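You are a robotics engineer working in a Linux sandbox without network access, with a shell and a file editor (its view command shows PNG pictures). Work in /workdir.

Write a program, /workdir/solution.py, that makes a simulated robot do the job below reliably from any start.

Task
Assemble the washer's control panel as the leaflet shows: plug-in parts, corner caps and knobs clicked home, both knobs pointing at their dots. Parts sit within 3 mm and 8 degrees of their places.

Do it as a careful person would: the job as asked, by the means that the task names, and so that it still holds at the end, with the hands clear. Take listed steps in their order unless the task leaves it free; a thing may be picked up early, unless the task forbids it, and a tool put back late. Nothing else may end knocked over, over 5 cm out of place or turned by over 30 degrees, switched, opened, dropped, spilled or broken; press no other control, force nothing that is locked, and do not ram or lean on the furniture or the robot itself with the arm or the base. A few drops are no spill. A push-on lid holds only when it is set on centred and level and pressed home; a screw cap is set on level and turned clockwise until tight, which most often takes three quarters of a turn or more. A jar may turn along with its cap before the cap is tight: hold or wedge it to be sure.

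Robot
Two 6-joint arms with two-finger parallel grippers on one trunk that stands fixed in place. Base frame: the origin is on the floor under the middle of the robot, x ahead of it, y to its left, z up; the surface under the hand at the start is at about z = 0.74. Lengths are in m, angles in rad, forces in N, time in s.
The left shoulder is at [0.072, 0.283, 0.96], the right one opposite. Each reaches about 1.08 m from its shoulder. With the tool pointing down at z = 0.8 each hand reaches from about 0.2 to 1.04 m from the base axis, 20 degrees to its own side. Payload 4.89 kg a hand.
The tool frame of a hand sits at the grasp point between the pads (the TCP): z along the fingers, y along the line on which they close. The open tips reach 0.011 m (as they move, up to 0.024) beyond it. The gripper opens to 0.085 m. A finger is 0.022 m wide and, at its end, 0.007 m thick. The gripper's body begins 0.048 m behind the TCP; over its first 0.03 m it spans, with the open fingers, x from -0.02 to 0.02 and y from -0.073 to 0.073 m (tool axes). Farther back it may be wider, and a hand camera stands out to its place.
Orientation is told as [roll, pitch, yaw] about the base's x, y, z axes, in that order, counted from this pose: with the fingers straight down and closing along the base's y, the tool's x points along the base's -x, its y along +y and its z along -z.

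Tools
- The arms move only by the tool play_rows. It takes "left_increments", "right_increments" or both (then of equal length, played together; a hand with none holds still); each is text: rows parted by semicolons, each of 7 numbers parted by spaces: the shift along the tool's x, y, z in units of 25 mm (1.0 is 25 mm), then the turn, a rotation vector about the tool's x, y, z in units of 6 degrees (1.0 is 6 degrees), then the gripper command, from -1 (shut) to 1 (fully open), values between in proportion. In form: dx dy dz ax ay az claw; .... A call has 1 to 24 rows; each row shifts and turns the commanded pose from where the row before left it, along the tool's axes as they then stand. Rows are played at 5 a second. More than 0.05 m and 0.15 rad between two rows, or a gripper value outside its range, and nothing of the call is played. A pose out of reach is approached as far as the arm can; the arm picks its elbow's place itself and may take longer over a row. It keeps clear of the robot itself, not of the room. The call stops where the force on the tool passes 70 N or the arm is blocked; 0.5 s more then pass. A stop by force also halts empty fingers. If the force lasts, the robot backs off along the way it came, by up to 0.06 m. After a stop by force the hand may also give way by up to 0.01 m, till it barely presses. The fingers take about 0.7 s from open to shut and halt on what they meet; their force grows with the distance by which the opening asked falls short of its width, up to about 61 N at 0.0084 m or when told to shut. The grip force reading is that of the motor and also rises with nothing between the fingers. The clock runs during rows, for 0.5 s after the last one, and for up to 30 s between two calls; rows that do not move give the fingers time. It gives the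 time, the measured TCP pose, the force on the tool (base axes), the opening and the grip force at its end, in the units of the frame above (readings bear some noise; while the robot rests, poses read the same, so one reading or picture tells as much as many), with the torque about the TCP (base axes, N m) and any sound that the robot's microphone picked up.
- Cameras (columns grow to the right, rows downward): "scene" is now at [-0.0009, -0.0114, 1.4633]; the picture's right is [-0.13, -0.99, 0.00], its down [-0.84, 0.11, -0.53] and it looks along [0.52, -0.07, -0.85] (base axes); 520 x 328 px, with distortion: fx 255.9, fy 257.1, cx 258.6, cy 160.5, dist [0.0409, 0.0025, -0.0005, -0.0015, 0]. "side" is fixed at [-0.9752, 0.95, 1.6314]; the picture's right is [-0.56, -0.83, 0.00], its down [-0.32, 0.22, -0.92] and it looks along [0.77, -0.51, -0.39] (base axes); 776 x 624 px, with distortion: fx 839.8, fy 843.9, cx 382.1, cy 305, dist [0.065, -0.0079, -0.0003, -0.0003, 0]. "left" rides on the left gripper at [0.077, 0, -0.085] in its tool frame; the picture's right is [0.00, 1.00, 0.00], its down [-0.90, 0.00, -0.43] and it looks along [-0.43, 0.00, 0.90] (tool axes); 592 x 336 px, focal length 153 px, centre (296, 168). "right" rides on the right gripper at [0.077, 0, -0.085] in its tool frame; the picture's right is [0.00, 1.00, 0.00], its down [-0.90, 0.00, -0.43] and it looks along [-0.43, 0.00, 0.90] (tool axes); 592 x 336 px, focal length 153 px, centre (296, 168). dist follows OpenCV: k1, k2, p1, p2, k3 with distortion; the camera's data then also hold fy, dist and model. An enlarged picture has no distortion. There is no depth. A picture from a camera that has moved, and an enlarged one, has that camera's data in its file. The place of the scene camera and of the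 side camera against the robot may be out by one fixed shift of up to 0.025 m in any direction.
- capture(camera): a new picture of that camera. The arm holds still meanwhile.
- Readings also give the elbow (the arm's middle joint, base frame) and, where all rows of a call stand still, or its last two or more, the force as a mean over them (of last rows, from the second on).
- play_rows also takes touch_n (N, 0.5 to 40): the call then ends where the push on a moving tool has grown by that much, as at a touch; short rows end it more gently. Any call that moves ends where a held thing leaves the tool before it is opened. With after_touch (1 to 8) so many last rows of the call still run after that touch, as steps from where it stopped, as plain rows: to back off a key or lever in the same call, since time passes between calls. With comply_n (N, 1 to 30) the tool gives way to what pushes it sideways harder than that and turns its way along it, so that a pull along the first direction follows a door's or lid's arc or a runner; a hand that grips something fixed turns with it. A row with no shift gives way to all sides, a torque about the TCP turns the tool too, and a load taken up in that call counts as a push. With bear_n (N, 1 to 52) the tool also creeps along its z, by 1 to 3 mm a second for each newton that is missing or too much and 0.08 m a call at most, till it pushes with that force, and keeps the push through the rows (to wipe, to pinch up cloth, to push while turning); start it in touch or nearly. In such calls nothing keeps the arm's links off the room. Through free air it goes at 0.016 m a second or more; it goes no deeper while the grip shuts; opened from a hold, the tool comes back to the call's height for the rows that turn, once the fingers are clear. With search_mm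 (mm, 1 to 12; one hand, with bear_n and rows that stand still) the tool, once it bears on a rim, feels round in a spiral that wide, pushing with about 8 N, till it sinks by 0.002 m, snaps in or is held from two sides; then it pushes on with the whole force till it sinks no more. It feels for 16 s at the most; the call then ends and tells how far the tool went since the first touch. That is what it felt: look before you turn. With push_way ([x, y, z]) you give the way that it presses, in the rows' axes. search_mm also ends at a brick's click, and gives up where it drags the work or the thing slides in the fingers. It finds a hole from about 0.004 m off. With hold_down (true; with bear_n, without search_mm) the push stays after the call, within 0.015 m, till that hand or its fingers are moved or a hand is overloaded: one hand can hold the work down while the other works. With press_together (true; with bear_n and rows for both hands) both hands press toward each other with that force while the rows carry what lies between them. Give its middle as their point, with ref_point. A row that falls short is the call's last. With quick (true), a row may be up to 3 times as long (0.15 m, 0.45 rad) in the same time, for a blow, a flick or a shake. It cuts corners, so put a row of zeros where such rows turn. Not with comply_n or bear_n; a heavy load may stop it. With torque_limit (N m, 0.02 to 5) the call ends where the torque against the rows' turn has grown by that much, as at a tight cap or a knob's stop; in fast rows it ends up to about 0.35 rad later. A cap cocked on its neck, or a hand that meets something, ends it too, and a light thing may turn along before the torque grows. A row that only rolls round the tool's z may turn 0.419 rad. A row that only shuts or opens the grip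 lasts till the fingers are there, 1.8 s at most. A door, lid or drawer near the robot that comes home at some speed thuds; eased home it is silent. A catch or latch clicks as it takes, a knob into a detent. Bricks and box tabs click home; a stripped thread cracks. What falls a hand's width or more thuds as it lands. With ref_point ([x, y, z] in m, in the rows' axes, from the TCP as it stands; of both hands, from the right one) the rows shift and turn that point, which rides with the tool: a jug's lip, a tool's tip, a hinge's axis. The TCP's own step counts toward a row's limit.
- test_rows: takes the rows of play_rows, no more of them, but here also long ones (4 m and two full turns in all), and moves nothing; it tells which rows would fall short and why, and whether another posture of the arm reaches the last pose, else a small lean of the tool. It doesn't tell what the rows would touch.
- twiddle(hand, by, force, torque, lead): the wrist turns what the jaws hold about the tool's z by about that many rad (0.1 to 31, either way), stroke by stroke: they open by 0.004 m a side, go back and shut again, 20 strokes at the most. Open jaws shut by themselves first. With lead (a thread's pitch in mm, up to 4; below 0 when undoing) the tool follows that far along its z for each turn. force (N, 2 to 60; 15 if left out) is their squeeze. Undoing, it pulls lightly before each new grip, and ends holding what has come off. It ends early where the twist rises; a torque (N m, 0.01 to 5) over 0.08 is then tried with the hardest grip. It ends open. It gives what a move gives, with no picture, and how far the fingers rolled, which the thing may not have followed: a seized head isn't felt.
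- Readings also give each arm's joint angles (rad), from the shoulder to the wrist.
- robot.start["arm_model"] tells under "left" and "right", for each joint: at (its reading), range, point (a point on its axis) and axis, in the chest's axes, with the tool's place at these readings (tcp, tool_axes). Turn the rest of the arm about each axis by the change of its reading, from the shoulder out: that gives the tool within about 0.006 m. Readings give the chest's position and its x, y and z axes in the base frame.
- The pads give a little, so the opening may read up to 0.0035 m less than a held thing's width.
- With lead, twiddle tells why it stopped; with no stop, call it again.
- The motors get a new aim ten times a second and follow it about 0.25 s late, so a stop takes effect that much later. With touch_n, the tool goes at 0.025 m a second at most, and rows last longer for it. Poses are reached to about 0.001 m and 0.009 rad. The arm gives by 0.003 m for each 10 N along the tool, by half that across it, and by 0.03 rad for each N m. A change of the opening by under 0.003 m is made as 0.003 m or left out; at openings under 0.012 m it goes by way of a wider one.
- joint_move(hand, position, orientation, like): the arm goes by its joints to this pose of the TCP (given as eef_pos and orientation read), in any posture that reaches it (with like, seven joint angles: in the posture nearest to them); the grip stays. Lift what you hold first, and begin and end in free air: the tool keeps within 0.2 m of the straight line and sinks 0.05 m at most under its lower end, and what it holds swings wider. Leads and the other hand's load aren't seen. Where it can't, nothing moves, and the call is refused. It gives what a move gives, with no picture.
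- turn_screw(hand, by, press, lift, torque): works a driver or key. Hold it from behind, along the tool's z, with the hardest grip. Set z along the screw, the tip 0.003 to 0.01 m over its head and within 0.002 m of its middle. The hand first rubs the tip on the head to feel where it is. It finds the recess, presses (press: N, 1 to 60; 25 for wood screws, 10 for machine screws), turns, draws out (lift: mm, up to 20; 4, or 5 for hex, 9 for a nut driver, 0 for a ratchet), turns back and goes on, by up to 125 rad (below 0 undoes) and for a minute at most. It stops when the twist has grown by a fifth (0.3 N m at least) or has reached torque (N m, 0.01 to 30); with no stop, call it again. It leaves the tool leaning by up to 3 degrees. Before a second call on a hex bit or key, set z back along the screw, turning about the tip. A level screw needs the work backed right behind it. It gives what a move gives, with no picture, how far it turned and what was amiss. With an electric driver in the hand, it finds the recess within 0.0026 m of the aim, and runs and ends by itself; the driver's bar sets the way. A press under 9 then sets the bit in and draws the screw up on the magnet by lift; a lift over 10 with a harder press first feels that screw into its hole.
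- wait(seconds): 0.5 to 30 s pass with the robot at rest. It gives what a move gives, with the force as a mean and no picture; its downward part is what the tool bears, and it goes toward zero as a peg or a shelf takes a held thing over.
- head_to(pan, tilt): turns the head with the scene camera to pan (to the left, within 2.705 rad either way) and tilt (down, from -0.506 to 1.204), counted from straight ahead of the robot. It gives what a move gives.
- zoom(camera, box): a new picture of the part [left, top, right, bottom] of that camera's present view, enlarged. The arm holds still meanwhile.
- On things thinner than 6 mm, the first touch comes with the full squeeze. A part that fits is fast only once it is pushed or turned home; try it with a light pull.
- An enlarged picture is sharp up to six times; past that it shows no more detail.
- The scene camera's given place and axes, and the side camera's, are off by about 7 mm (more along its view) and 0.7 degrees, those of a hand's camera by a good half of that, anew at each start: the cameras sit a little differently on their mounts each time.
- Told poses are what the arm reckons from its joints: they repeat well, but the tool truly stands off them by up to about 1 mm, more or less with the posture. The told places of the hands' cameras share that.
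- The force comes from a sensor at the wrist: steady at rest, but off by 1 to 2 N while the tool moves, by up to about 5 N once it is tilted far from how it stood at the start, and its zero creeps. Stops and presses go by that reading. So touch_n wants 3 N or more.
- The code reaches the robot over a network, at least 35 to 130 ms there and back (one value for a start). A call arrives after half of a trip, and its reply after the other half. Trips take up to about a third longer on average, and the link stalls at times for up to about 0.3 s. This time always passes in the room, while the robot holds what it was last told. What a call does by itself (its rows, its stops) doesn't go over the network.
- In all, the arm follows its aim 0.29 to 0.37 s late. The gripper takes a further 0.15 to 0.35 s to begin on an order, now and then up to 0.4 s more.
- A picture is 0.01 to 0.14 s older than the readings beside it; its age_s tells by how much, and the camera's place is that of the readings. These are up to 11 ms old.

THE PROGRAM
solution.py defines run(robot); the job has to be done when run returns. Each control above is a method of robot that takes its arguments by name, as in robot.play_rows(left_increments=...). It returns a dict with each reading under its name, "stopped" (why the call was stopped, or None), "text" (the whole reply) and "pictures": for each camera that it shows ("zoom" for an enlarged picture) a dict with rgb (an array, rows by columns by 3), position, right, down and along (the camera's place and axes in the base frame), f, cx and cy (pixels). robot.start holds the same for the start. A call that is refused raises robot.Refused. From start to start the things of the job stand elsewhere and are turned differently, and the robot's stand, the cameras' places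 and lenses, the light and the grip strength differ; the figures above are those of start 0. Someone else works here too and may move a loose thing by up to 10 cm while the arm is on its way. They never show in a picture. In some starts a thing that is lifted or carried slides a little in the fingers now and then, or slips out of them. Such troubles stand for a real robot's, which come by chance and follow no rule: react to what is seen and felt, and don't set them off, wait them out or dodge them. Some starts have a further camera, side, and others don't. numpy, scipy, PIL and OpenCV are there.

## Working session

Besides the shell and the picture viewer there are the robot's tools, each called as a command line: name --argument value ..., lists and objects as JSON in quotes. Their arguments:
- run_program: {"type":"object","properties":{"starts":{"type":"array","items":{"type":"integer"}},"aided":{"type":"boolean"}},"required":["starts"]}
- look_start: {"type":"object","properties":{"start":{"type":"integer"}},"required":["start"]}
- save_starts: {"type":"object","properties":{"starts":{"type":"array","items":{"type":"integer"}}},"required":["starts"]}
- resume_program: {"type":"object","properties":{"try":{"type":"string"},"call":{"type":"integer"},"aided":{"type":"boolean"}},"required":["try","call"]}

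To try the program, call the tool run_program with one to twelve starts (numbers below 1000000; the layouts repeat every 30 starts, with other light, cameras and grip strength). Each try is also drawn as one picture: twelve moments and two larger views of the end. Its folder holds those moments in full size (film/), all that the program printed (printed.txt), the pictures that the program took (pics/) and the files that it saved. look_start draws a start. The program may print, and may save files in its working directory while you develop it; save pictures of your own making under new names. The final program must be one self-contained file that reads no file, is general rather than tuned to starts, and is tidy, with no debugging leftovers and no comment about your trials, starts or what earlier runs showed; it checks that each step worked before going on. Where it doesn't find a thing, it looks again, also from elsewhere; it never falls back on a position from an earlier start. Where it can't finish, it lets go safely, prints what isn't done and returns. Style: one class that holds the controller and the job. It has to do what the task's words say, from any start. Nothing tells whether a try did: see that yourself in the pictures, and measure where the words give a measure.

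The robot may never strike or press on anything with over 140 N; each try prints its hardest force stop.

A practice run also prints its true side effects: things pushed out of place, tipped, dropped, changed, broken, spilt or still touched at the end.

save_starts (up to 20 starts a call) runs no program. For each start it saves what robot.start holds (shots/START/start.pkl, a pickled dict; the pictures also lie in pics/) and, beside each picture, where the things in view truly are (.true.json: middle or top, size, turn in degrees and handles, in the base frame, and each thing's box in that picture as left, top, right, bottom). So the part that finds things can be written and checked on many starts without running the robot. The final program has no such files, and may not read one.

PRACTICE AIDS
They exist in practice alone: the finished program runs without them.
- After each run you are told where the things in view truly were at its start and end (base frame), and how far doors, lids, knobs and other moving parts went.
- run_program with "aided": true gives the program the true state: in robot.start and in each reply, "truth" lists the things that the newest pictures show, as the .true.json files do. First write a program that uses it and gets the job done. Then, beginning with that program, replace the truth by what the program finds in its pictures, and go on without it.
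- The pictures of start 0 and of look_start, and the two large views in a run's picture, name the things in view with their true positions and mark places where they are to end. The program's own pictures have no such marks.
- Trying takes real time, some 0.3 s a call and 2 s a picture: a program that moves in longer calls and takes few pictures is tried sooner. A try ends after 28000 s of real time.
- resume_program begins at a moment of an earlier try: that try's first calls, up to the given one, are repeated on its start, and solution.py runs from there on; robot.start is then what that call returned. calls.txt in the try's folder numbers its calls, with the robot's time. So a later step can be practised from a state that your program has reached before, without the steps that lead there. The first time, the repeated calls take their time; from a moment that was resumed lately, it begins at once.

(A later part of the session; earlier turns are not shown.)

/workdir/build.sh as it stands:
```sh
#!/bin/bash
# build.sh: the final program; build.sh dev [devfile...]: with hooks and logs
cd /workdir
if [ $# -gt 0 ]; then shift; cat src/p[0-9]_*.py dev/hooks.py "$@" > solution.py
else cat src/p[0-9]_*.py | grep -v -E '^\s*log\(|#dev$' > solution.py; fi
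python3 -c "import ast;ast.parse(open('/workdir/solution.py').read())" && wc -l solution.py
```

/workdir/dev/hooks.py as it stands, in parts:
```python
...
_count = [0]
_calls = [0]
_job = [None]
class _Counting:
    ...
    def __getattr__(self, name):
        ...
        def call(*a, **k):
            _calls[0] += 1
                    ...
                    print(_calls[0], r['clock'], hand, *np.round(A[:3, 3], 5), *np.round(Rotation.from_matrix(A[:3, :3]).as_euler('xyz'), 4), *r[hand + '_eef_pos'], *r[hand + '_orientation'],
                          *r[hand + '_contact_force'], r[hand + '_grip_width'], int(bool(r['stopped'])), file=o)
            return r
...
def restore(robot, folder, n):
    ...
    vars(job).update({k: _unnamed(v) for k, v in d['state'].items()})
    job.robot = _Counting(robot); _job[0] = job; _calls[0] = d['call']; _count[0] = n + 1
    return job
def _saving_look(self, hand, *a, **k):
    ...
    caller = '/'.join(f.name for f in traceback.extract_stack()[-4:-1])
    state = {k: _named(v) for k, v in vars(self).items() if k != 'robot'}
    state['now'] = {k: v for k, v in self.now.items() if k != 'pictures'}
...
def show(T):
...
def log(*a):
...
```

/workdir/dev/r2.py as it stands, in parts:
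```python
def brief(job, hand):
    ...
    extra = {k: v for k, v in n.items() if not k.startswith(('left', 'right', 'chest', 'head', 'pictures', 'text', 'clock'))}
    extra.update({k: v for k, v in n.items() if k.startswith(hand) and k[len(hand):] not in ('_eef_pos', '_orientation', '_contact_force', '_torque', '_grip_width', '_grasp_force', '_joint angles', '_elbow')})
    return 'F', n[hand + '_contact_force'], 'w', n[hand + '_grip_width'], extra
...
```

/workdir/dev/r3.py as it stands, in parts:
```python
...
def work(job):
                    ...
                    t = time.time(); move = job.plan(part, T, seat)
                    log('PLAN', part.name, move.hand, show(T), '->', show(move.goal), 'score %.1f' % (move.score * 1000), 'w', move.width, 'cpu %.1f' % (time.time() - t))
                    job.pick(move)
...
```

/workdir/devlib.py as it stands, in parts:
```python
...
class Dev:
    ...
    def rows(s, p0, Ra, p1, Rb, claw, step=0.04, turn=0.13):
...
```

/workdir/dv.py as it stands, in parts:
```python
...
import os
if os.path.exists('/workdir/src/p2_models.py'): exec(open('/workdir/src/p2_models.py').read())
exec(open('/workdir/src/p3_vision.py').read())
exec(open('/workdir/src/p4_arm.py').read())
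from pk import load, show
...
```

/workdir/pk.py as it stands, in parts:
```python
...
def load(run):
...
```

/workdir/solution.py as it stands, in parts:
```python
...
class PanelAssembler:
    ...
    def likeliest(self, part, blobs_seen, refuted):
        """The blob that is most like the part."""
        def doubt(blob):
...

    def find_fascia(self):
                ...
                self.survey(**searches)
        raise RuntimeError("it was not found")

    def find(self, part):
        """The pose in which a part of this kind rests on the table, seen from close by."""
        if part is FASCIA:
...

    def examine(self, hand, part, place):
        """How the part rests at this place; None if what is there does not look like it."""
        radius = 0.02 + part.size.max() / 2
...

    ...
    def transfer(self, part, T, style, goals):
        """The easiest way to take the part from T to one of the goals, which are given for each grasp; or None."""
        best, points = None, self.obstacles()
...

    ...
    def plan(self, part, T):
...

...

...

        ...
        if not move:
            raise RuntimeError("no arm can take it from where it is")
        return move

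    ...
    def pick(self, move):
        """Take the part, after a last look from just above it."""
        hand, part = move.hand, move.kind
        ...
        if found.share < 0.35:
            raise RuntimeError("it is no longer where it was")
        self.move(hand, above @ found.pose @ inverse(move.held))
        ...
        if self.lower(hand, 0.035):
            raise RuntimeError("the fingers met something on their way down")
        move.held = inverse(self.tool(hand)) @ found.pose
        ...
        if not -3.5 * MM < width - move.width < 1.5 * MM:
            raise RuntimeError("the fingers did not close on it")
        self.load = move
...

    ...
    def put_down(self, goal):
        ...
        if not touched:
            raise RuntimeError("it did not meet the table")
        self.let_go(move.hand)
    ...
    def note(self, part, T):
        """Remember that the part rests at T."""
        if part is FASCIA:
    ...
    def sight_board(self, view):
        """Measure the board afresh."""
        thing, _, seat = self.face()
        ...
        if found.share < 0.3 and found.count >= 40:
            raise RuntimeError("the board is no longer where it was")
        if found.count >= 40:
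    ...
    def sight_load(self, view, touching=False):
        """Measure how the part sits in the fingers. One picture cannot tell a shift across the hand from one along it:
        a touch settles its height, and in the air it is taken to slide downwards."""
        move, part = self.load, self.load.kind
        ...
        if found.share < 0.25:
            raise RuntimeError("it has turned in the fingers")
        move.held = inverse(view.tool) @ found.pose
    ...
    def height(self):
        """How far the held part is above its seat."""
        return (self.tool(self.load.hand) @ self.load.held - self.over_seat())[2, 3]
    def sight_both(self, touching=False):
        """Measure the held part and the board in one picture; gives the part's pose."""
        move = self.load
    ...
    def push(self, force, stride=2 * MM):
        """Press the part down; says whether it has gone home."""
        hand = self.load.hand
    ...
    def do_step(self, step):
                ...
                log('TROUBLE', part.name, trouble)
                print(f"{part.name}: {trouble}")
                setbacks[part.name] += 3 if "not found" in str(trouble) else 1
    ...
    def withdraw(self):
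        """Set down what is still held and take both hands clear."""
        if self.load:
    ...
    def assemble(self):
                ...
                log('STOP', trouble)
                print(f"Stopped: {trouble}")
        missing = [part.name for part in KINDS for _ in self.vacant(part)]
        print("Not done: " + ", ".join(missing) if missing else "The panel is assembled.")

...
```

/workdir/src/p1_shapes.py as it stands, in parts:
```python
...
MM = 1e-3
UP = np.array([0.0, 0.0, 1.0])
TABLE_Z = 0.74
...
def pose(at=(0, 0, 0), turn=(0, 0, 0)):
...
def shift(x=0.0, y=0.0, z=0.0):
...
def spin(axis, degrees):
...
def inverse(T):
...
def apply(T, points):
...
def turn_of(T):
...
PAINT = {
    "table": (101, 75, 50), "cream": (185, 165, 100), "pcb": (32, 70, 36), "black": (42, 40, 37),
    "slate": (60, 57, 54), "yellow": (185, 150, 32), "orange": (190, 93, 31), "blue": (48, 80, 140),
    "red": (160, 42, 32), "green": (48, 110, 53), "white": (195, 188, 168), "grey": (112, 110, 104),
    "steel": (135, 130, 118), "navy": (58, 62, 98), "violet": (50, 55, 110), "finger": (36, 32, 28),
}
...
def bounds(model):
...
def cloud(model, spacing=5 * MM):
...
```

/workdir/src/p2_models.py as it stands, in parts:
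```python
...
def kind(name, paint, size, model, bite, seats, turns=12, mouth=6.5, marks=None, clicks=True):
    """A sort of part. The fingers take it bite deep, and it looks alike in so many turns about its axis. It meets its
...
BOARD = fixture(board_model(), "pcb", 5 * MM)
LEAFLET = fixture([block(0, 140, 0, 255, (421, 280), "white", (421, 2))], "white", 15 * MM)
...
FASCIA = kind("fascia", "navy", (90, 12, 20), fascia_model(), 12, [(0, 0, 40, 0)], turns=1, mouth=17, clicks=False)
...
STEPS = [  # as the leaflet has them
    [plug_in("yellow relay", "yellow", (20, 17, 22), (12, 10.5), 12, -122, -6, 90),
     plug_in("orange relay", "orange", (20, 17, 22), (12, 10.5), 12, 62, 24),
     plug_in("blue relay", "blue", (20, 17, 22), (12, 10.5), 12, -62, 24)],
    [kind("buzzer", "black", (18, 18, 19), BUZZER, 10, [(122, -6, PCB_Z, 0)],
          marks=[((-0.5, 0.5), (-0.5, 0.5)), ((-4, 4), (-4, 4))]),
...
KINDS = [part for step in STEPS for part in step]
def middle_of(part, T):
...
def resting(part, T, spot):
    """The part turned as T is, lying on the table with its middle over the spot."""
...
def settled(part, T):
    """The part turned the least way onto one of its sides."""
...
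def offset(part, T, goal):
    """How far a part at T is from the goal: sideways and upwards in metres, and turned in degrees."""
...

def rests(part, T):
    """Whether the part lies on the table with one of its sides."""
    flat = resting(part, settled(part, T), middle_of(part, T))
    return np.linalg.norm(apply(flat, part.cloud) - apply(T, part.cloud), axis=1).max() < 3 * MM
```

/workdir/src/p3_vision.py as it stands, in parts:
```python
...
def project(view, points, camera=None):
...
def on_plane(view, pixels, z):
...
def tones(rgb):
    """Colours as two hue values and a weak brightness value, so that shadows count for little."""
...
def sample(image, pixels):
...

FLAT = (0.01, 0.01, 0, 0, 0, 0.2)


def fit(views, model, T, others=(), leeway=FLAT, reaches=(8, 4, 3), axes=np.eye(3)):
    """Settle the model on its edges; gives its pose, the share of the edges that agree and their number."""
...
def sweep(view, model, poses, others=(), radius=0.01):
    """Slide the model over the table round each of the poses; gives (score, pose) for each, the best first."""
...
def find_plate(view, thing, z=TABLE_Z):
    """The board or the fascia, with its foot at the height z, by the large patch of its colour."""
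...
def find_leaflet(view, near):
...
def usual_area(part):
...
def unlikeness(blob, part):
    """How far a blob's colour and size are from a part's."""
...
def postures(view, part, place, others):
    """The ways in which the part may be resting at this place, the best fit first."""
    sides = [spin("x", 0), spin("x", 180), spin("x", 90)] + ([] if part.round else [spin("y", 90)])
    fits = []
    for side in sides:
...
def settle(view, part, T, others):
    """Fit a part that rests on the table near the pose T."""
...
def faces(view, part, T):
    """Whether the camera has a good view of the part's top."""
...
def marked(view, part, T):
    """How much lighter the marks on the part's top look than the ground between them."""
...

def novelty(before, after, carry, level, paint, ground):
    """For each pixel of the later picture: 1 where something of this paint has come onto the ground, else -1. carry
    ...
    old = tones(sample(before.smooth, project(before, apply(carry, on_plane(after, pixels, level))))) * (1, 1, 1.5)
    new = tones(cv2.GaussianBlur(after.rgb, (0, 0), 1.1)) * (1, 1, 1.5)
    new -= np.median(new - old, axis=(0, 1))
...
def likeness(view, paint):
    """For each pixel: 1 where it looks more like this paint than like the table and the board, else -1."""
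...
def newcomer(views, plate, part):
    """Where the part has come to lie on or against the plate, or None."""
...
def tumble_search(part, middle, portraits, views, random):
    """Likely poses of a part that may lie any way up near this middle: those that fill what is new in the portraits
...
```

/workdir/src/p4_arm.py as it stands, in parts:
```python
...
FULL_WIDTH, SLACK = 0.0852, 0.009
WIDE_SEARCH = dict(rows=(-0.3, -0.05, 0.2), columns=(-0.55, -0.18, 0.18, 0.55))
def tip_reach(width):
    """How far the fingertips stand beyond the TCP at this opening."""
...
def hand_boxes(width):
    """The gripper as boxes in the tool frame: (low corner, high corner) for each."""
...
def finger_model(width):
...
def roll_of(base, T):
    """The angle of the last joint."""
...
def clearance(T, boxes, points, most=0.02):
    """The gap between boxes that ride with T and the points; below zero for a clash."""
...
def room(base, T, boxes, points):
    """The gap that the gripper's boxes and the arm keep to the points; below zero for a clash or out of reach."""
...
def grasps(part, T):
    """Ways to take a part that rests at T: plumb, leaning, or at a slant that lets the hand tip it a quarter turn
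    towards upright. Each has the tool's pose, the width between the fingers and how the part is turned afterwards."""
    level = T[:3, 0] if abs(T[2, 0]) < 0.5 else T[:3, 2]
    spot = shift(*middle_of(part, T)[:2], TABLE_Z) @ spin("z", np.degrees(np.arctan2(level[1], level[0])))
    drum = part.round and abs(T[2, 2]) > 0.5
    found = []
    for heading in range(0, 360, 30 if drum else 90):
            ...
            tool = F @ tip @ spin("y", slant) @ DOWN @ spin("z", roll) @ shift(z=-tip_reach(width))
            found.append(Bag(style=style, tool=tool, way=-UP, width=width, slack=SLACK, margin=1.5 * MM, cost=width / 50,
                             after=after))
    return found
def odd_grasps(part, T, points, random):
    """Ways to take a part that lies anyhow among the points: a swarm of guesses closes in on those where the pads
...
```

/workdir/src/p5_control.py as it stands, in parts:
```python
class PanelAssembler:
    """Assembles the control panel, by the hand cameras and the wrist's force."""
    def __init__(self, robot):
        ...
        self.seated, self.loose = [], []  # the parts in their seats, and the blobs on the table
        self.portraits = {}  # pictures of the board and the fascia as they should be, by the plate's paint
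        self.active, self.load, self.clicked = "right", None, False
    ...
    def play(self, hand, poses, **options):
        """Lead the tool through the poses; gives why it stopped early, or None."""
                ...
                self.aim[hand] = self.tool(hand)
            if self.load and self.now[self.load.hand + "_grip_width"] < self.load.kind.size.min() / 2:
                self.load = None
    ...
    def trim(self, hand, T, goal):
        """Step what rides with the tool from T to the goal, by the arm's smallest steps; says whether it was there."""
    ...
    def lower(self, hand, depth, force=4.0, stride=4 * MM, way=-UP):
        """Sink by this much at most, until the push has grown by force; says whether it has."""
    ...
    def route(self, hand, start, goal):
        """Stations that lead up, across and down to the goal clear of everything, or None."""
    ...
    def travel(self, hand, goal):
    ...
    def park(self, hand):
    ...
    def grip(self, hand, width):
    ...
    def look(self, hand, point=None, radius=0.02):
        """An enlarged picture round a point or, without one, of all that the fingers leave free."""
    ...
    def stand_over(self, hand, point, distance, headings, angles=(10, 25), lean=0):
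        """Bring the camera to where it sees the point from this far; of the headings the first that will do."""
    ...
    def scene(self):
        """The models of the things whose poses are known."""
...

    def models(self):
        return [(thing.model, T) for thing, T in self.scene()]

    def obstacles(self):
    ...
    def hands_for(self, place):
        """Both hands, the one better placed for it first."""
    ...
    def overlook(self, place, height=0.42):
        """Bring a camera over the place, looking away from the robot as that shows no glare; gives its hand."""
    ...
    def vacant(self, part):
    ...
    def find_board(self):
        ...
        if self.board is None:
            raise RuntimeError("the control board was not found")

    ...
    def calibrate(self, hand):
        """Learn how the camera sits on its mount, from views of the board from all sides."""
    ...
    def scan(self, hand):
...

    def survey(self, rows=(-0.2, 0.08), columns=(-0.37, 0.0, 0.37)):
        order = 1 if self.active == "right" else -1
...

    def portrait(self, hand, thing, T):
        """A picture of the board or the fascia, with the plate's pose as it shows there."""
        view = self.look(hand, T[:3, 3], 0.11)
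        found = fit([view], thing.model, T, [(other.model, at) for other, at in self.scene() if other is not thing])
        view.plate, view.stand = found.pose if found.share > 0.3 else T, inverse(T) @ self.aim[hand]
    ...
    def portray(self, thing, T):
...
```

```bash
cd /workdir && python3 - <<'EOF'
p='src/p4_arm.py'; s=open(p).read()
s=s.replace('''    level = T[:3, 0] if abs(T[2, 0]) < 0.5 else T[:3, 2]
    spot = shift(*middle_of(part, T)[:2], TABLE_Z) @ spin("z", np.degrees(np.arctan2(level[1], level[0])))
''','''    level = T[:3, 0] if abs(T[2, 0]) < 0.5 else T[:3, 2]
    spot = shift(*middle_of(part, T)[:2], TABLE_Z) @ spin("z", np.degrees(np.arctan2(level[1], level[0])))
    spot = T if T[2, 2] > 0.5 else spot
''')
s=s.replace('''            found.append(Bag(style=style, tool=tool, way=-UP, width=width, slack=SLACK, margin=1.5 * MM, cost=width / 50,
                             after=after))''','''            found.append(Bag(style=style, tool=tool, way=-spot[:3, 2], width=width, slack=SLACK, margin=1.5 * MM,
                             cost=width / 50, after=settled(part, after)))''')
open(p,'w').write(s)

p='src/p2_models.py'; s=open(p).read()
s=s[:s.index('\n\ndef rests')]
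open(p,'w').write(s)

p='src/p3_vision.py'; s=open(p).read()
s=s.replace('''    sides = [spin("x", 0), spin("x", 180), spin("x", 90)] + ([] if part.round else [spin("y", 90)])
''','''    flare = np.degrees((np.ptp(part.cloud[:, 0]) - part.size[0]) / 2 / part.size[2])
    sides = [spin("x", 0), spin("x", 180), spin("x", 90 + flare)] + ([] if part.round else [spin("y", 90)])
''')
open(p,'w').write(s)

p='src/p5_control.py'; s=open(p).read()
s=s.replace('''        self.portraits = {}''','''        self.ground = []  # where parts have lain, and so the table is known to be
        self.portraits = {}''')
a=s.index('    def survey(self'); b=s.index('    def portrait(self')
s=s[:a]+'''    def lookouts(self, rows=(-0.2, 0.08), columns=(-0.37, 0.0, 0.37)):
        """Places round the board that between them show the table, in a good order."""
        order = 1 if self.active == "right" else -1
        return [self.board[:3, 3] + (beyond, aside, 0) for index, aside in enumerate(columns[::order])
                for beyond in rows[::(-1) ** index]]

    def survey(self, places):
        for place in places:
            hand = self.overlook(place)
            if hand:
                self.scan(hand)

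'''+s[b:]
open(p,'w').write(s)
EOF
cat > src/p6_job.py <<'EOF'

    # ------------------------------------------------------------ finding a part

    def likeliest(self, part, blobs_seen, refuted=()):
        """The blob that is most like the part."""
        def doubt(blob):
            return unlikeness(blob, part) + 3 * sum(np.linalg.norm(blob.place - place) < 0.015 for place in refuted)
        twins = [other for other in KINDS if (other.size == part.size).all()]
        best = min((blob for blob in blobs_seen if min(twins, key=lambda twin: unlikeness(blob, twin)) is part),
                   key=doubt, default=None)
        return best if best and doubt(best) < 4.5 else None

    def find_fascia(self):
        known, self.fascia = [] if self.fascia is None else [self.fascia[:3, 3]], None
        for place in known + self.lookouts() + self.lookouts(**WIDE_SEARCH):
            for height in (0.42, 0.34):
                hand = place is not None and self.overlook(place, height)
                found = hand and find_plate(self.look(hand), FASCIA)
                place = found.pose[:3, 3] if found and found.share > 0.1 else None
                log('fascia', found and round(float(found.share), 2))
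            if place is not None:
                T = found.pose if found.share > 0.7 else self.inspect(FASCIA, place + 0.025 * UP)
                if T is not None:
                    return T
        raise RuntimeError("it was not found")

    def find(self, part):
        """The pose in which a part of this kind rests on the table, seen from close by."""
        if part is FASCIA:
            return self.find_fascia()
        refuted = []
        for places in ([], self.lookouts(), self.lookouts(**WIDE_SEARCH)):
            self.survey(places)
            for _ in range(5):
                expected = self.likeliest(part, self.loose, refuted)
                if not expected:
                    break
                hand = self.overlook(expected.place, 0.22)
                if hand:
                    self.scan(hand)
                    near = [blob for blob in self.loose if np.linalg.norm(blob.place - expected.place) < 0.025]
                    blob = self.likeliest(part, near, refuted)
                    T = self.examine(hand, part, blob.place) if blob else None
                    if T is not None:
                        self.loose = [other for other in self.loose if other is not blob]
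                        return T
                refuted.append(expected.place)
        raise RuntimeError("it was not found")

    def examine(self, hand, part, place):
        """How the part rests at this place; None if what is there does not look like it."""
        radius = 0.02 + part.size.max() / 2
        views = [self.look(hand, place, radius)]
        fits = postures(views[0], part, place, self.models())
        log('examine', part.name, views[0].n, [(round(float(f.share), 2), np.round(f.pose[:3, 2], 1).tolist()) for f in fits[:4]])
        fits = [found for found in fits if found.share > max(0.4, 0.7 * fits[0].share)]
        if not part.marks:
            return fits[0].pose if fits else None
        for found in (found for found in fits if found.pose[2, 2] > -0.5):
            view = next((view for view in views if faces(view, part, found.pose)), None)
            middle, heading = middle_of(part, found.pose), np.degrees(np.arctan2(*-found.pose[1::-1, 2]))
            if not view and self.stand_over(hand, middle, 0.2, heading + np.array([0, 25, -25]), angles=(33,)):
                view = self.look(hand, middle, radius)
                views.append(view)
            if not view and found.share > 0.7:
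                return found.pose
            again = view and settle(view, part, found.pose, self.models())
            if view: log('  mark', view.n, round(float(again.share), 2), round(float(marked(view, part, again.pose)), 3))  #dev
            if again and again.share > 0.35 and marked(view, part, again.pose) > 0.08:
                return again.pose
        return next((found.pose for found in fits[:3] if found.pose[2, 2] < -0.5), None)

    def inspect(self, part, middle, portraits=None):
        """The pose of a part that may lie any way up near this middle, from views all round; or None."""
        seats = [self.board @ seat @ shift(z=z) for seat in self.vacant(part) for z in (0, part.mouth)]
        for hand in self.hands_for(middle):
            views = []
            for heading in self.random.uniform(-20, 20) + np.array([-110, 0, 110]):
                if self.stand_over(hand, middle, 0.19 + part.radius, heading + np.array([0, 20, -20, 45, -45]), (28,)):
                    views.append(self.look(hand, middle, 0.02 + part.radius))
                    views[-1].evidence = likeness(views[-1], part.paint)
            for _ in range(2 if len(views) > 1 else 0):
                guesses = [T for T in seats if np.linalg.norm(middle_of(part, T) - middle) < part.radius]
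                guesses += tumble_search(part, middle, portraits or views, views, self.random)
                found = max((fit(views, part.model, T, self.models(), FREE, (9, 5, 3)) for T in guesses),
                            key=lambda found: found.share)
                log('inspect', part.name, views[0].n, len(views), round(float(found.share), 2), show(found.pose), np.round(middle * 1000))
                if found.share > 0.45:
                    self.loose = [blob for blob in self.loose
                                  if np.linalg.norm(blob.place - middle_of(part, found.pose)) > part.radius]
                    return found.pose
        return None

    def find_fallen(self, part):
        """The pose of a part that has come to lie on or against the board or the fascia, or None."""
        thing, seat = self.face()
        for thing, plate in [(thing, self.board @ seat), (FASCIA, self.fascia)]:
            views = []
            for before in self.portraits.get(thing.paint, []) if plate is not None and thing is not part else []:
                self.opening[before.hand] = FULL_WIDTH
                if self.route(before.hand, self.aim[before.hand], plate @ before.stand):
                    self.travel(before.hand, plate @ before.stand)
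                    views.append(self.portrait(before.hand, thing, plate))
                    views[-1].evidence = novelty(before, views[-1], part.paint, thing.paint)
            middle = newcomer(views, plate, part) if len(views) > 1 else None
            T = None if middle is None else self.inspect(part, middle, views)
            if T is not None:
                return T
        return None

    # ------------------------------------------------------------ planning

    def ease(self, hand, tool, grasp, points):
        """How well a hand can stand at this pose, opened for the grasp; below zero if it cannot."""
        gap = room(self.base[hand], tool, hand_boxes(grasp.width + grasp.slack), points)
        if gap < grasp.margin:
            return -1.0
        return min(gap, 7 * MM) + MM + (3 - abs(roll_of(self.base[hand], tool))) * 0.2 * MM

    def transfer(self, part, T, options, goals):
        """The easiest way to take the part from T to one of the goals, which are given for each grasp; or None."""
        best, points = None, self.obstacles()
        for rank, hand in enumerate(self.hands_for(T[:3, 3])):
            for grasp in options:
                held, first = inverse(grasp.tool) @ T, self.ease(hand, grasp.tool, grasp, points)
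                opened = Bag(width=grasp.width, slack=SLACK - 2 * MM, margin=1.5 * MM)
                for goal, cost in goals(grasp) if first > 0 else ():
                    cost += rank * 2 * MM + grasp.cost
                    if best and 1.5 * first + 4.3 * MM - cost <= best.score:
                        continue
                    last = self.ease(hand, goal @ inverse(held), opened, points)
                    score = min(first, last) + (first + last) / 2 - cost
                    if last > 0 and (not best or score > best.score):
                        best = Bag(hand=hand, kind=part, start=T, held=held, goal=goal, score=score, seat=None,
                                   **{key: vars(grasp)[key] for key in ("style", "way", "width", "slack")})
        return best

    def free_spots(self, part, near):
        """Clear places on the table, from which an arm can also reach the part's seat; the nearest first."""
        known = [apply(T, thing.cloud) for thing, T in self.scene() if thing is not LEAFLET] + self.ground
        known += [blob.place for blob in self.loose
                  if any(unlikeness(blob, other) < 1.6 for other in KINDS if other.paint not in ("black", "grey"))]
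        hull = cv2.convexHull(np.float32(np.vstack(known)[:, :2]))
        spots = near[:2] + np.mgrid[-25:26, -25:26].reshape(2, -1).T * 0.02
        spots = spots[[cv2.pointPolygonTest(hull, tuple(spot), True) > -0.01 for spot in spots]]
        clear, seat = cKDTree(self.obstacles()[:, :2]).query(spots)[0], (self.board @ self.vacant(part)[0])[:2, 3]
        chosen = []
        for i in np.argsort(np.linalg.norm(spots - near[:2], axis=1) - 6 * np.minimum(clear, max(0.07, part.radius))):
            reach = [np.linalg.norm([spots[i], seat] - base[:2], axis=1) for base in self.base.values()]
            if clear[i] > 0.04 and any(0.36 < spot < 0.82 and far < 0.895 for spot, far in reach) and all(
                    np.linalg.norm(spots[i] - spot) > 0.05 for spot in chosen):
                chosen.append(spots[i])
        return chosen[:12]

    def plan(self, part, T, odd=False):
        """The next move of a part: into a seat if it stands upright, else a quarter turn on the table; where neither
        can be done, or where it lies oddly, to a better place."""
        upright, points = T[2, 2] > 0.5, self.obstacles()

        def ways(style, at=T):
            return [] if odd else [grasp for grasp in grasps(part, at) if grasp.style == style]

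        def in_seat(_):
            return [(self.board @ seat @ turn, np.linalg.norm((self.board @ seat - T)[:3, 3]) / 100)
                    for seat in self.vacant(part) for turn in part.turns]

        def on_table(grasp):
            goals = [(resting(part, spin("z", heading) @ grasp.after, spot), rank * 0.3 * MM)
                     for rank, spot in enumerate(spots) for heading in range(0, 360, 30)]
            return [(goal, cost) for goal, cost in goals
                    if part is not FASCIA or clearance(goal, bounds(part.model)[None], points) > 0.01]

        def handy(goal):
            return np.linalg.norm((goal - T)[:3]) > 0.03 and any(
                self.ease(hand, grasp.tool, grasp, points) > 7 * MM
                for grasp in ways("plumb" if upright else "tipping", goal) for hand in self.base)

        move = upright and self.transfer(part, T, ways("plumb"), in_seat)
        if move:
            move.seat = inverse(self.board) @ move.goal
            return move
        spots = self.free_spots(part, middle_of(part, T))
        move = self.transfer(part, T, ways("tipping"), on_table)
        goals = [] if move else [(goal, cost) for goal, cost in on_table(Bag(after=settled(part, T))) if handy(goal)]
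        for style in ("plumb", "leaning"):
            move = move or self.transfer(part, T, ways(style), lambda _: goals)
        move = move or self.transfer(part, T, odd_grasps(part, T, points, self.random), on_table)
        if not move:
            self.note(part, T)
            raise RuntimeError("no arm can take it from where it is")
        return move

    # ------------------------------------------------------------ picking up and putting down

    def pick(self, move):
        """Take the part, after a last look from just above it."""
        hand, part, odd = move.hand, move.kind, move.style == "odd"
        self.opening[hand] = move.width + move.slack
        above = shift(*-0.035 * move.way)
        self.travel(hand, above @ move.start @ inverse(move.held))
        view = self.look(hand, middle_of(part, move.start), 0.012 + part.radius)
        found = settle(view, part, move.start, self.models())
        log('pick', view.n, round(float(found.share), 2), found.count, show(inverse(move.start) @ found.pose), self.now[hand + '_grip_width'])
        if found.share < (0.2 if odd else 0.35):
            raise RuntimeError("it is no longer where it was")
        self.move(hand, above @ found.pose @ inverse(move.held))
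        self.trim(hand, self.tool(hand) @ move.held, above @ found.pose)
        if self.lower(hand, 0.035, way=move.way) and not odd:
            raise RuntimeError("the fingers met something on their way down")
        log('  down', show(inverse(found.pose) @ self.tool(hand) @ move.held))
        move.held = inverse(self.tool(hand)) @ found.pose
        move.held[1, 3] -= middle_of(part, move.held)[1]
        width = self.grip(hand, 0.0)
        log('gripped', width, self.now[hand + '_grasp_force'], self.now[hand + '_contact_force'])
        if not (part.size.min() if odd else move.width) - 3.5 * MM < width < move.width + 1.5 * MM:
            raise RuntimeError("the fingers did not close on it")
        self.load = move
        if move.seat is not None:
            self.sight_load(self.look(hand, middle_of(part, found.pose), part.radius + 0.008), touching=True)

    def let_go(self, hand):
        self.load = None
        self.grip(hand, self.now[hand + "_grip_width"] + SLACK - 2 * MM)
        self.move(hand, shift(z=0.04) @ self.aim[hand])

    def put_down(self):
        """Set what is held down at its place on the table."""
        move, part = self.load, self.load.kind
        self.travel(move.hand, shift(z=0.025) @ self.haven @ inverse(move.held))
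        touched = self.lower(move.hand, 0.04, 3.0)
        log('put', touched, show(inverse(self.haven) @ self.tool(move.hand) @ move.held), self.now[move.hand + '_grip_width'], self.now[move.hand + '_contact_force'])
        if not touched:
            raise RuntimeError("it did not meet the table")
        self.let_go(move.hand)
        self.note(part, self.haven)

    def note(self, part, T):
        """Remember that the part rests at T."""
        if part is FASCIA:
            self.fascia = T
        elif T[2, 3] < TABLE_Z + part.size.max() + MM:
            self.loose.append(Bag(place=middle_of(part, T), cloud=apply(T, part.cloud), tone=tones(PAINT[part.paint]),
                                  area=usual_area(part)))

    # ------------------------------------------------------------ seating

    def sight_board(self, view):
        """Measure the board afresh."""
        thing, seat = self.face()
        others = self.models(but=thing) + ([(self.load.kind.model, view.tool @ self.load.held)] if self.load else [])
        T = self.board @ seat
        found = fit([view], thing.model, T, others)
        if found.share < 0.45:
            guess = sweep(view, thing.model, [T @ spin("z", a) for a in range(-4, 5)], others, 0.012)[0][1]
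            found = max(found, fit([view], thing.model, guess, others), key=lambda found: found.share)
        log('board', view.n, round(float(found.share), 2), found.count, show(inverse(T) @ found.pose))
        if found.share < 0.3 and found.count >= 40:
            raise RuntimeError("the board is no longer where it was")
        if found.count >= 40:
            self.board = found.pose @ inverse(seat)

    def sight_load(self, view, touching=False):
        """Measure how the part sits in the fingers. One picture cannot tell a shift across the hand from one along it:
        a touch settles its height, and in the air it is taken to slide downwards."""
        move, part = self.load, self.load.kind
        leeway = (0.003 * touching, 0.001, 0.004 * (not touching), 0.005, 0.02, 0.03 * (len(part.turns) < 12))
        fits = [fit([view], part.model, view.tool @ shift(z=slid) @ move.held, self.models(), leeway, (14, 8, 4, 3),
                    view.tool[:3, :3]) for slid in ((0.0,) if touching else (0.0, 0.004, 0.008))]
        found = max(fits, key=lambda each: each.share / (0.85 if each is fits[0] else 1))
        log('load', view.n, [round(float(f.share), 2) for f in fits], found.count, show(pose((inverse(view.tool) @ found.pose - move.held)[:3, 3], turn_of(inverse(view.tool) @ found.pose @ inverse(move.held)))))
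        if found.share < 0.25:
            raise RuntimeError("it has turned in the fingers")
        move.held = inverse(view.tool) @ found.pose

    def over_seat(self, height=0.0):
        return shift(z=height) @ self.board @ self.latest.seat

    def height(self):
        """How far the held part is above its seat."""
        return (self.tool(self.load.hand) @ self.load.held - self.over_seat())[2, 3]

    def sight_both(self, touching=False):
        """Measure the held part and the board in one picture; gives the part's pose."""
        move = self.load
        view = self.look(move.hand, self.over_seat(self.height() / 2)[:3, 3], move.kind.radius + 0.02)
        self.sight_load(view, touching)
        if move.kind is not FASCIA:
            self.sight_board(view)
        log('off', show(inverse(self.over_seat()) @ view.tool @ move.held))
        return view.tool @ move.held

    def push(self, force, stride=2 * MM):
        """Press the part down; says whether it has gone home."""
        hand = self.load.hand
        self.lower(hand, max(self.height(), 0.0) + 0.005 + force * 0.6 * MM, force, stride)
        log('  push', force, show(inverse(self.over_seat()) @ self.tool(hand) @ self.load.held), self.now[hand + '_contact_force'], self.now[hand + '_grip_width'])
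        return self.clicked or (not self.load.kind.clicks and self.height() < 1.5 * MM)

    def enter(self):
        """Line the part up by sight and press it into the mouth of its seat; where it stands on the rim, look again
        or feel for the opening. Says whether it is in."""
        move = self.load
        hand, part, hover = move.hand, move.kind, move.kind.mouth + 0.005
        for last in (False, False, True):
            self.move(hand, self.over_seat(hover) @ inverse(move.held))
            for _ in range(4):
                if self.trim(hand, self.sight_both(), self.over_seat(hover)):
                    break
            home, rim = self.push(4), max(self.height() - 0.5 * MM, part.mouth - 2.5 * MM)
            if home or self.push(12) or self.push(20) or self.height() < rim:
                return True
            if self.height() > part.mouth + 0.008:
                return False
            move.held = shift(z=self.height() - part.mouth) @ move.held
            miss = np.linalg.norm((self.sight_both(touching=True) - self.over_seat())[:2, 3])
            if last or miss < 1.2 * MM:
                self.play(hand, [self.aim[hand]] * 2, bear_n=12, search_mm=3)
                log('  search', [l for l in self.now['text'].split('\n') if l.startswith('the ')], self.now[hand + '_contact_force'], show(inverse(self.over_seat()) @ self.tool(hand) @ move.held))
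                if self.clicked or self.push(20) or self.height() < part.mouth - 0.8 * MM:
                    return True
        return False

    def insert(self):
        """Bring the part over its seat and press it home. The fascia hides the board, so it waits aside at first."""
        move, self.clicked = self.load, False
        hand, part = move.hand, move.kind
        over = self.over_seat(max(self.cruise - self.over_seat()[2, 3], part.mouth + 0.02)) @ inverse(move.held)
        aside = [shift(x) @ over for x in (-0.12, 0.12) if part is FASCIA]
        self.travel(hand, next((T for T in aside if self.route(hand, self.aim[hand], T)), over))
        self.sight_load(self.look(hand, middle_of(part, self.tool(hand) @ move.held), part.radius + 0.008))
        self.sight_board(self.look(hand, self.over_seat()[:3, 3], max(part.radius, 0.07)))
        if aside:
            self.move(hand, self.over_seat(self.height()) @ inverse(move.held))
        if not self.enter():
            raise RuntimeError("it would not go in")
        if part.clicks and not self.clicked and not self.push(30):
            self.push(40, 4 * MM)
        self.let_go(hand)
        if part.clicks and not self.clicked:
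            self.tamp()
        self.confirm()

    def tamp(self):
        """Press the part of the latest move, which stands in the mouth of its seat, home with the shut fingertips."""
        move, self.latest.tamped = self.latest, True
        hand, part = move.hand, move.kind
        tool = self.over_seat() @ inverse(move.held)
        tool[:3, 3] = self.over_seat(part.size[2] + tip_reach(0.0))[:3, 3]
        self.travel(hand, shift(z=part.mouth + 0.015) @ tool)
        self.grip(hand, 0.0)
        self.lower(hand, part.mouth + 0.02, 8)
        if part.clicks:
            self.lower(hand, part.mouth + 0.025, 40, 4 * MM)
        log('tamp', self.clicked, (self.tool(hand) - tool)[2, 3], self.now[hand + '_contact_force'])
        self.move(hand, shift(z=part.mouth + 0.015) @ tool)

    def confirm(self):
        """See that the part of the latest move sits in its seat."""
        part, seat = self.latest.kind, self.latest.seat
        thing, face = (FASCIA, seat) if part is FASCIA else self.face()
        views = self.portray(thing, self.board @ face)
        plate = fit(views, thing.model, self.board @ face, self.models(but=thing) + [(part.model, self.over_seat())] * (part is not thing))
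        board = plate.pose @ inverse(face)
        found = fit(views, part.model, board @ seat, self.models(), FREE, (6, 4, 3))
        aside, above, turned = offset(part, found.pose, board @ seat)
        log('seen', views[0].n, len(views), round(float(plate.share), 2), show(inverse(self.board) @ board), round(float(found.share), 2), show(inverse(board @ seat) @ found.pose))
        if found.share < 0.3 or np.hypot(aside, above) > 2.2 * MM or turned > 6:
            raise RuntimeError("it does not sit right")
        self.board, self.portraits[thing.paint] = board, views
        self.seated.append(Bag(kind=part, seat=seat))

    # ------------------------------------------------------------ the job

    def prepare(self):
        self.find_board()
        self.find_leaflet()
        for hand in ("right", "left"):
            self.calibrate(hand)
            log(hand, 'board', show(self.board), 'mount', show(self.mount[hand]))
        self.survey(self.lookouts())
        log('fascia', self.fascia is not None and show(self.fascia), 'leaflet', self.leaflet is not None and show(self.leaflet))
        for thing, T in ((FASCIA, self.fascia), (BOARD, self.board)):
            if T is not None:
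                self.portraits[thing.paint] = self.portray(thing, T)

    def advance(self, part, T, odd=False):
        """Bring the part that lies at T a move nearer to its seat."""
        if T[2, 3] < TABLE_Z + part.size.max() + MM and not odd:
            self.ground.append(apply(T, part.cloud))
        move = self.latest = self.plan(part, T, odd)
        log('PLAN', part.name, move.style, move.hand, show(T), '->', show(move.goal), 'score %.1f' % (move.score * 1000), 'w %.1f +%.1f' % (move.width * 1000, move.slack * 1000))
        if move.seat is None or abs(T[2, 3] - TABLE_Z) < 3 * MM or self.haven is None:
            self.haven = move.goal if move.seat is None else T
        self.pick(move)
        if move.seat is None:
            self.put_down()
        else:
            self.insert()

    def recover(self, part, stubborn):
        """After a setback: put back what is held, and see where the board and the part are now. A part that lies on
        the board or the fascia is taken off, and so is a stubborn one from its place on the table."""
        hand, move = self.active, self.latest
        place = np.r_[self.tool(hand)[:2, 3], TABLE_Z]
        if self.load:
            self.put_down()
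        elif self.opening[hand] == 0:
            self.let_go(hand)
        self.find_board()
        self.survey([place])
        T, blob = self.find_fallen(part), stubborn and part is not FASCIA and self.likeliest(part, self.loose)
        if T is None and blob:
            T = self.inspect(part, blob.place)
        if T is None:
            return
        if move and move.kind is part and move.seat is not None and not hasattr(move, "tamped"):
            aside, above, turned = offset(part, T, self.over_seat())
            if aside < 1.5 * MM and above < part.mouth + 1.5 * MM and turned < 6:
                self.tamp()
                return self.confirm()
        self.advance(part, T, odd=part is not FASCIA)

    def do_step(self, step):
        """Seat all parts of one step; one that keeps giving trouble waits for the others. Says whether all sit."""
        efforts, upset = {part.name: 0 for part in step}, None
        while any(self.vacant(part) for part in step) and max(efforts.values()) < 24:
            part = upset or min((part for part in step if self.vacant(part)), key=lambda part: efforts[part.name] // 7)
            efforts[part.name], seated = efforts[part.name] + 1, len(self.seated)
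            try:
                if upset:
                    self.recover(part, stubborn=efforts[part.name] > 4)
                else:
                    self.advance(part, self.find(part))
                upset = None
            except (RuntimeError, self.robot.Refused) as trouble:
                log('TROUBLE', part.name, trouble)
                print(f"{part.name}: {trouble}")
                efforts[part.name], upset = efforts[part.name] + 3 * ("not found" in str(trouble)), part
            if len(self.seated) > seated:
                efforts[part.name] = 0
        return not any(self.vacant(part) for part in step)

    def build(self):
        self.prepare()
        for step in STEPS:
            if not self.do_step(step):
                break

    def withdraw(self):
        """Set down what is still held and take both hands clear."""
        if self.load:
            hand = self.load.hand
            self.lower(hand, 0.3, 3.0)
            self.let_go(hand)
        for hand in self.base:
            self.park(hand)

    def assemble(self):
        for stage in (self.build, self.withdraw):
            try:
                stage()
            except (RuntimeError, self.robot.Refused) as trouble:
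                log('STOP', trouble)
                print(f"Stopped: {trouble}")
        missing = [part.name for part in KINDS for _ in self.vacant(part)]
        print("Not done: " + ", ".join(missing) if missing else "The panel is assembled.")


def run(robot):
    PanelAssembler(robot).assemble()
EOF
python3 - <<'EOF'
p='/workdir/src/p3_vision.py'; s=open(p).read()
s=s.replace("FLAT = (0.01, 0.01, 0, 0, 0, 0.2)\n","FLAT, FREE = (0.01, 0.01, 0, 0, 0, 0.2), (0.003, 0.003, 0.003, 0.1, 0.1, 0.1)\n")
a=s.index('def novelty'); b=s.index('    new = tones(cv2.GaussianBlur(after.rgb')
s=s[:a]+'''def novelty(before, after, paint, ground):
    """For each pixel of a plate's later portrait: 1 where something of this paint has come onto the ground, else -1."""
    places = on_plane(after, np.stack(np.meshgrid(*map(np.arange, after.size)), -1), after.plate[2, 3] + 0.015)
    old = tones(sample(before.smooth, project(before, apply(before.plate @ inverse(after.plate), places)))) * (1, 1, 1.5)
'''+s[b:]
open(p,'w').write(s)
p='/workdir/src/p5_control.py'; s=open(p).read()
s=s.replace('''    def models(self):
        return [(thing.model, T) for thing, T in self.scene()]''','''    def models(self, but=None):
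        return [(thing.model, T) for thing, T in self.scene() if thing is not but]''')
s=s.replace("[(other.model, at) for other, at in self.scene() if other is not thing]","self.models(but=thing)")
open(p,'w').write(s)
p='/workdir/dev/hooks.py'; s=open(p).read()
s=s.replace("if k != 'robot'}","if k not in ('robot', 'portraits')}\n    state['portraits'] = {k: [(v.n, v.plate, v.stand) for v in vs] for k, vs in self.portraits.items()}")
s=s.replace("    job.robot = _Counting(robot); _job[0] = job; _calls[0] = d['call']; _count[0] = n + 1","""    def old(n, plate, stand):
        d = pickle.load(open('/workdir/runs/%s/v%03d.pkl' % (folder, n), 'rb')); rgb = d['rgb'].astype(np.float32)
        return Bag(n=n, plate=plate, stand=stand, hand=d['hand'], camera=d['camera'], tool=d['tool'], f=d['f'], centre=d['centre'], rgb=rgb,
                   smooth=cv2.GaussianBlur(rgb, (0, 0), 0.8), size=np.array(rgb.shape[1::-1]), fingers=(finger_model(d['width']), d['tool']))
    job.portraits = {k: [old(*v) for v in vs] for k, vs in job.portraits.items()}
    if job.load: job.latest = job.load
    job.robot = _Counting(robot); _job[0] = job; _calls[0] = d['call']; _count[0] = n + 1""")
open(p,'w').write(s)
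EOF
./build.sh dev; df -h /workdir | tail -1; du -sh runs; nproc
```

```text
1663 solution.py
/dev/vda        252G  4.2G   77G   6% /
2.7G	runs
2
```

```bash
cd /workdir && python3 - <<'EOF'
p='/workdir/src/p6_job.py'; s=open(p).read()
s=s.replace('''        if not move:
            self.note(part, T)
            raise''','''        if not move:
            if not odd:
                self.note(part, T)
            raise''')
s=s.replace("        elif T[2, 3] < TABLE_Z + part.size.max() + MM:\n","        else:\n")
s=s.replace("        if T[2, 3] < TABLE_Z + part.size.max() + MM and not odd:\n","        if not odd:\n")
s=s.replace("self.move(hand, shift(z=part.mouth + 0.015) @ tool)","self.move(hand, shift(z=0.04) @ tool)")
open(p,'w').write(s)
EOF
./build.sh dev && python3 -m pyflakes solution.py 2>/dev/null | head; python3 - <<'EOF'
# offline smoke test of plan() with an odd pose
import sys; sys.path.insert(0,'/workdir')
import pickle,time,numpy as np
g={}; exec(open('/workdir/solution.py').read(),g); g['log']=lambda *a: print(*a)
F=pickle.load(open('/workdir/fallen.pkl','rb'))
for i in (0,3,4,12,23,24,29):
    name,st,n,T=F[i]
    d=pickle.load(open(f'/workdir/runs/018_start{st}/v{n:03d}.pkl','rb'))
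    job=g['PanelAssembler'].__new__(g['PanelAssembler']); vars(job).update({k:g['_unnamed'](v) for k,v in d['state'].items()})
    job.ground=[]; job.random=np.random.default_rng(0); job.load=None
    part=[k for k in g['KINDS'] if k.name==name][0]
    t=time.time()
    try:
        m=job.plan(part,T,True); print(i,name,m.hand,round(m.score*1000,1),round(m.width*1000,1),round(m.slack*1000,1),g['show'](m.goal),round(time.time()-t,1))
    except RuntimeError as e: print(i,name,e)
EOF
```

```text
1664 solution.py
0 green button right 24.4 33.3 4.8 [559.2  22.8 750.5] [ 92.1 -27.9  61.9] 3.4
3 white button right 22.6 33.5 5.0 [569.   11.7 750.5] [  54.2 -102.5  113.1] 4.0
4 fuse right 6.2 22.3 3.0 [ 542.1 -333.8  745.5] [-73.1  63.  -63. ] 5.8
12 fuse right 15.5 30.3 4.6 [ 552.5 -232.8  745.5] [-86.   31.4 -31.4] 5.3
23 green button right 23.8 33.3 5.1 [607.8  53.6 750.6] [88.9 16.  14.5] 4.0
24 buzzer right 23.9 19.2 5.2 [ 473.9 -195.2  749. ] [-78.4  60.4  73.1] 3.1
29 display left 26.9 54.2 5.6 [598.9 236.9 752. ] [-67.2 -72.4  72.4] 12.2
```

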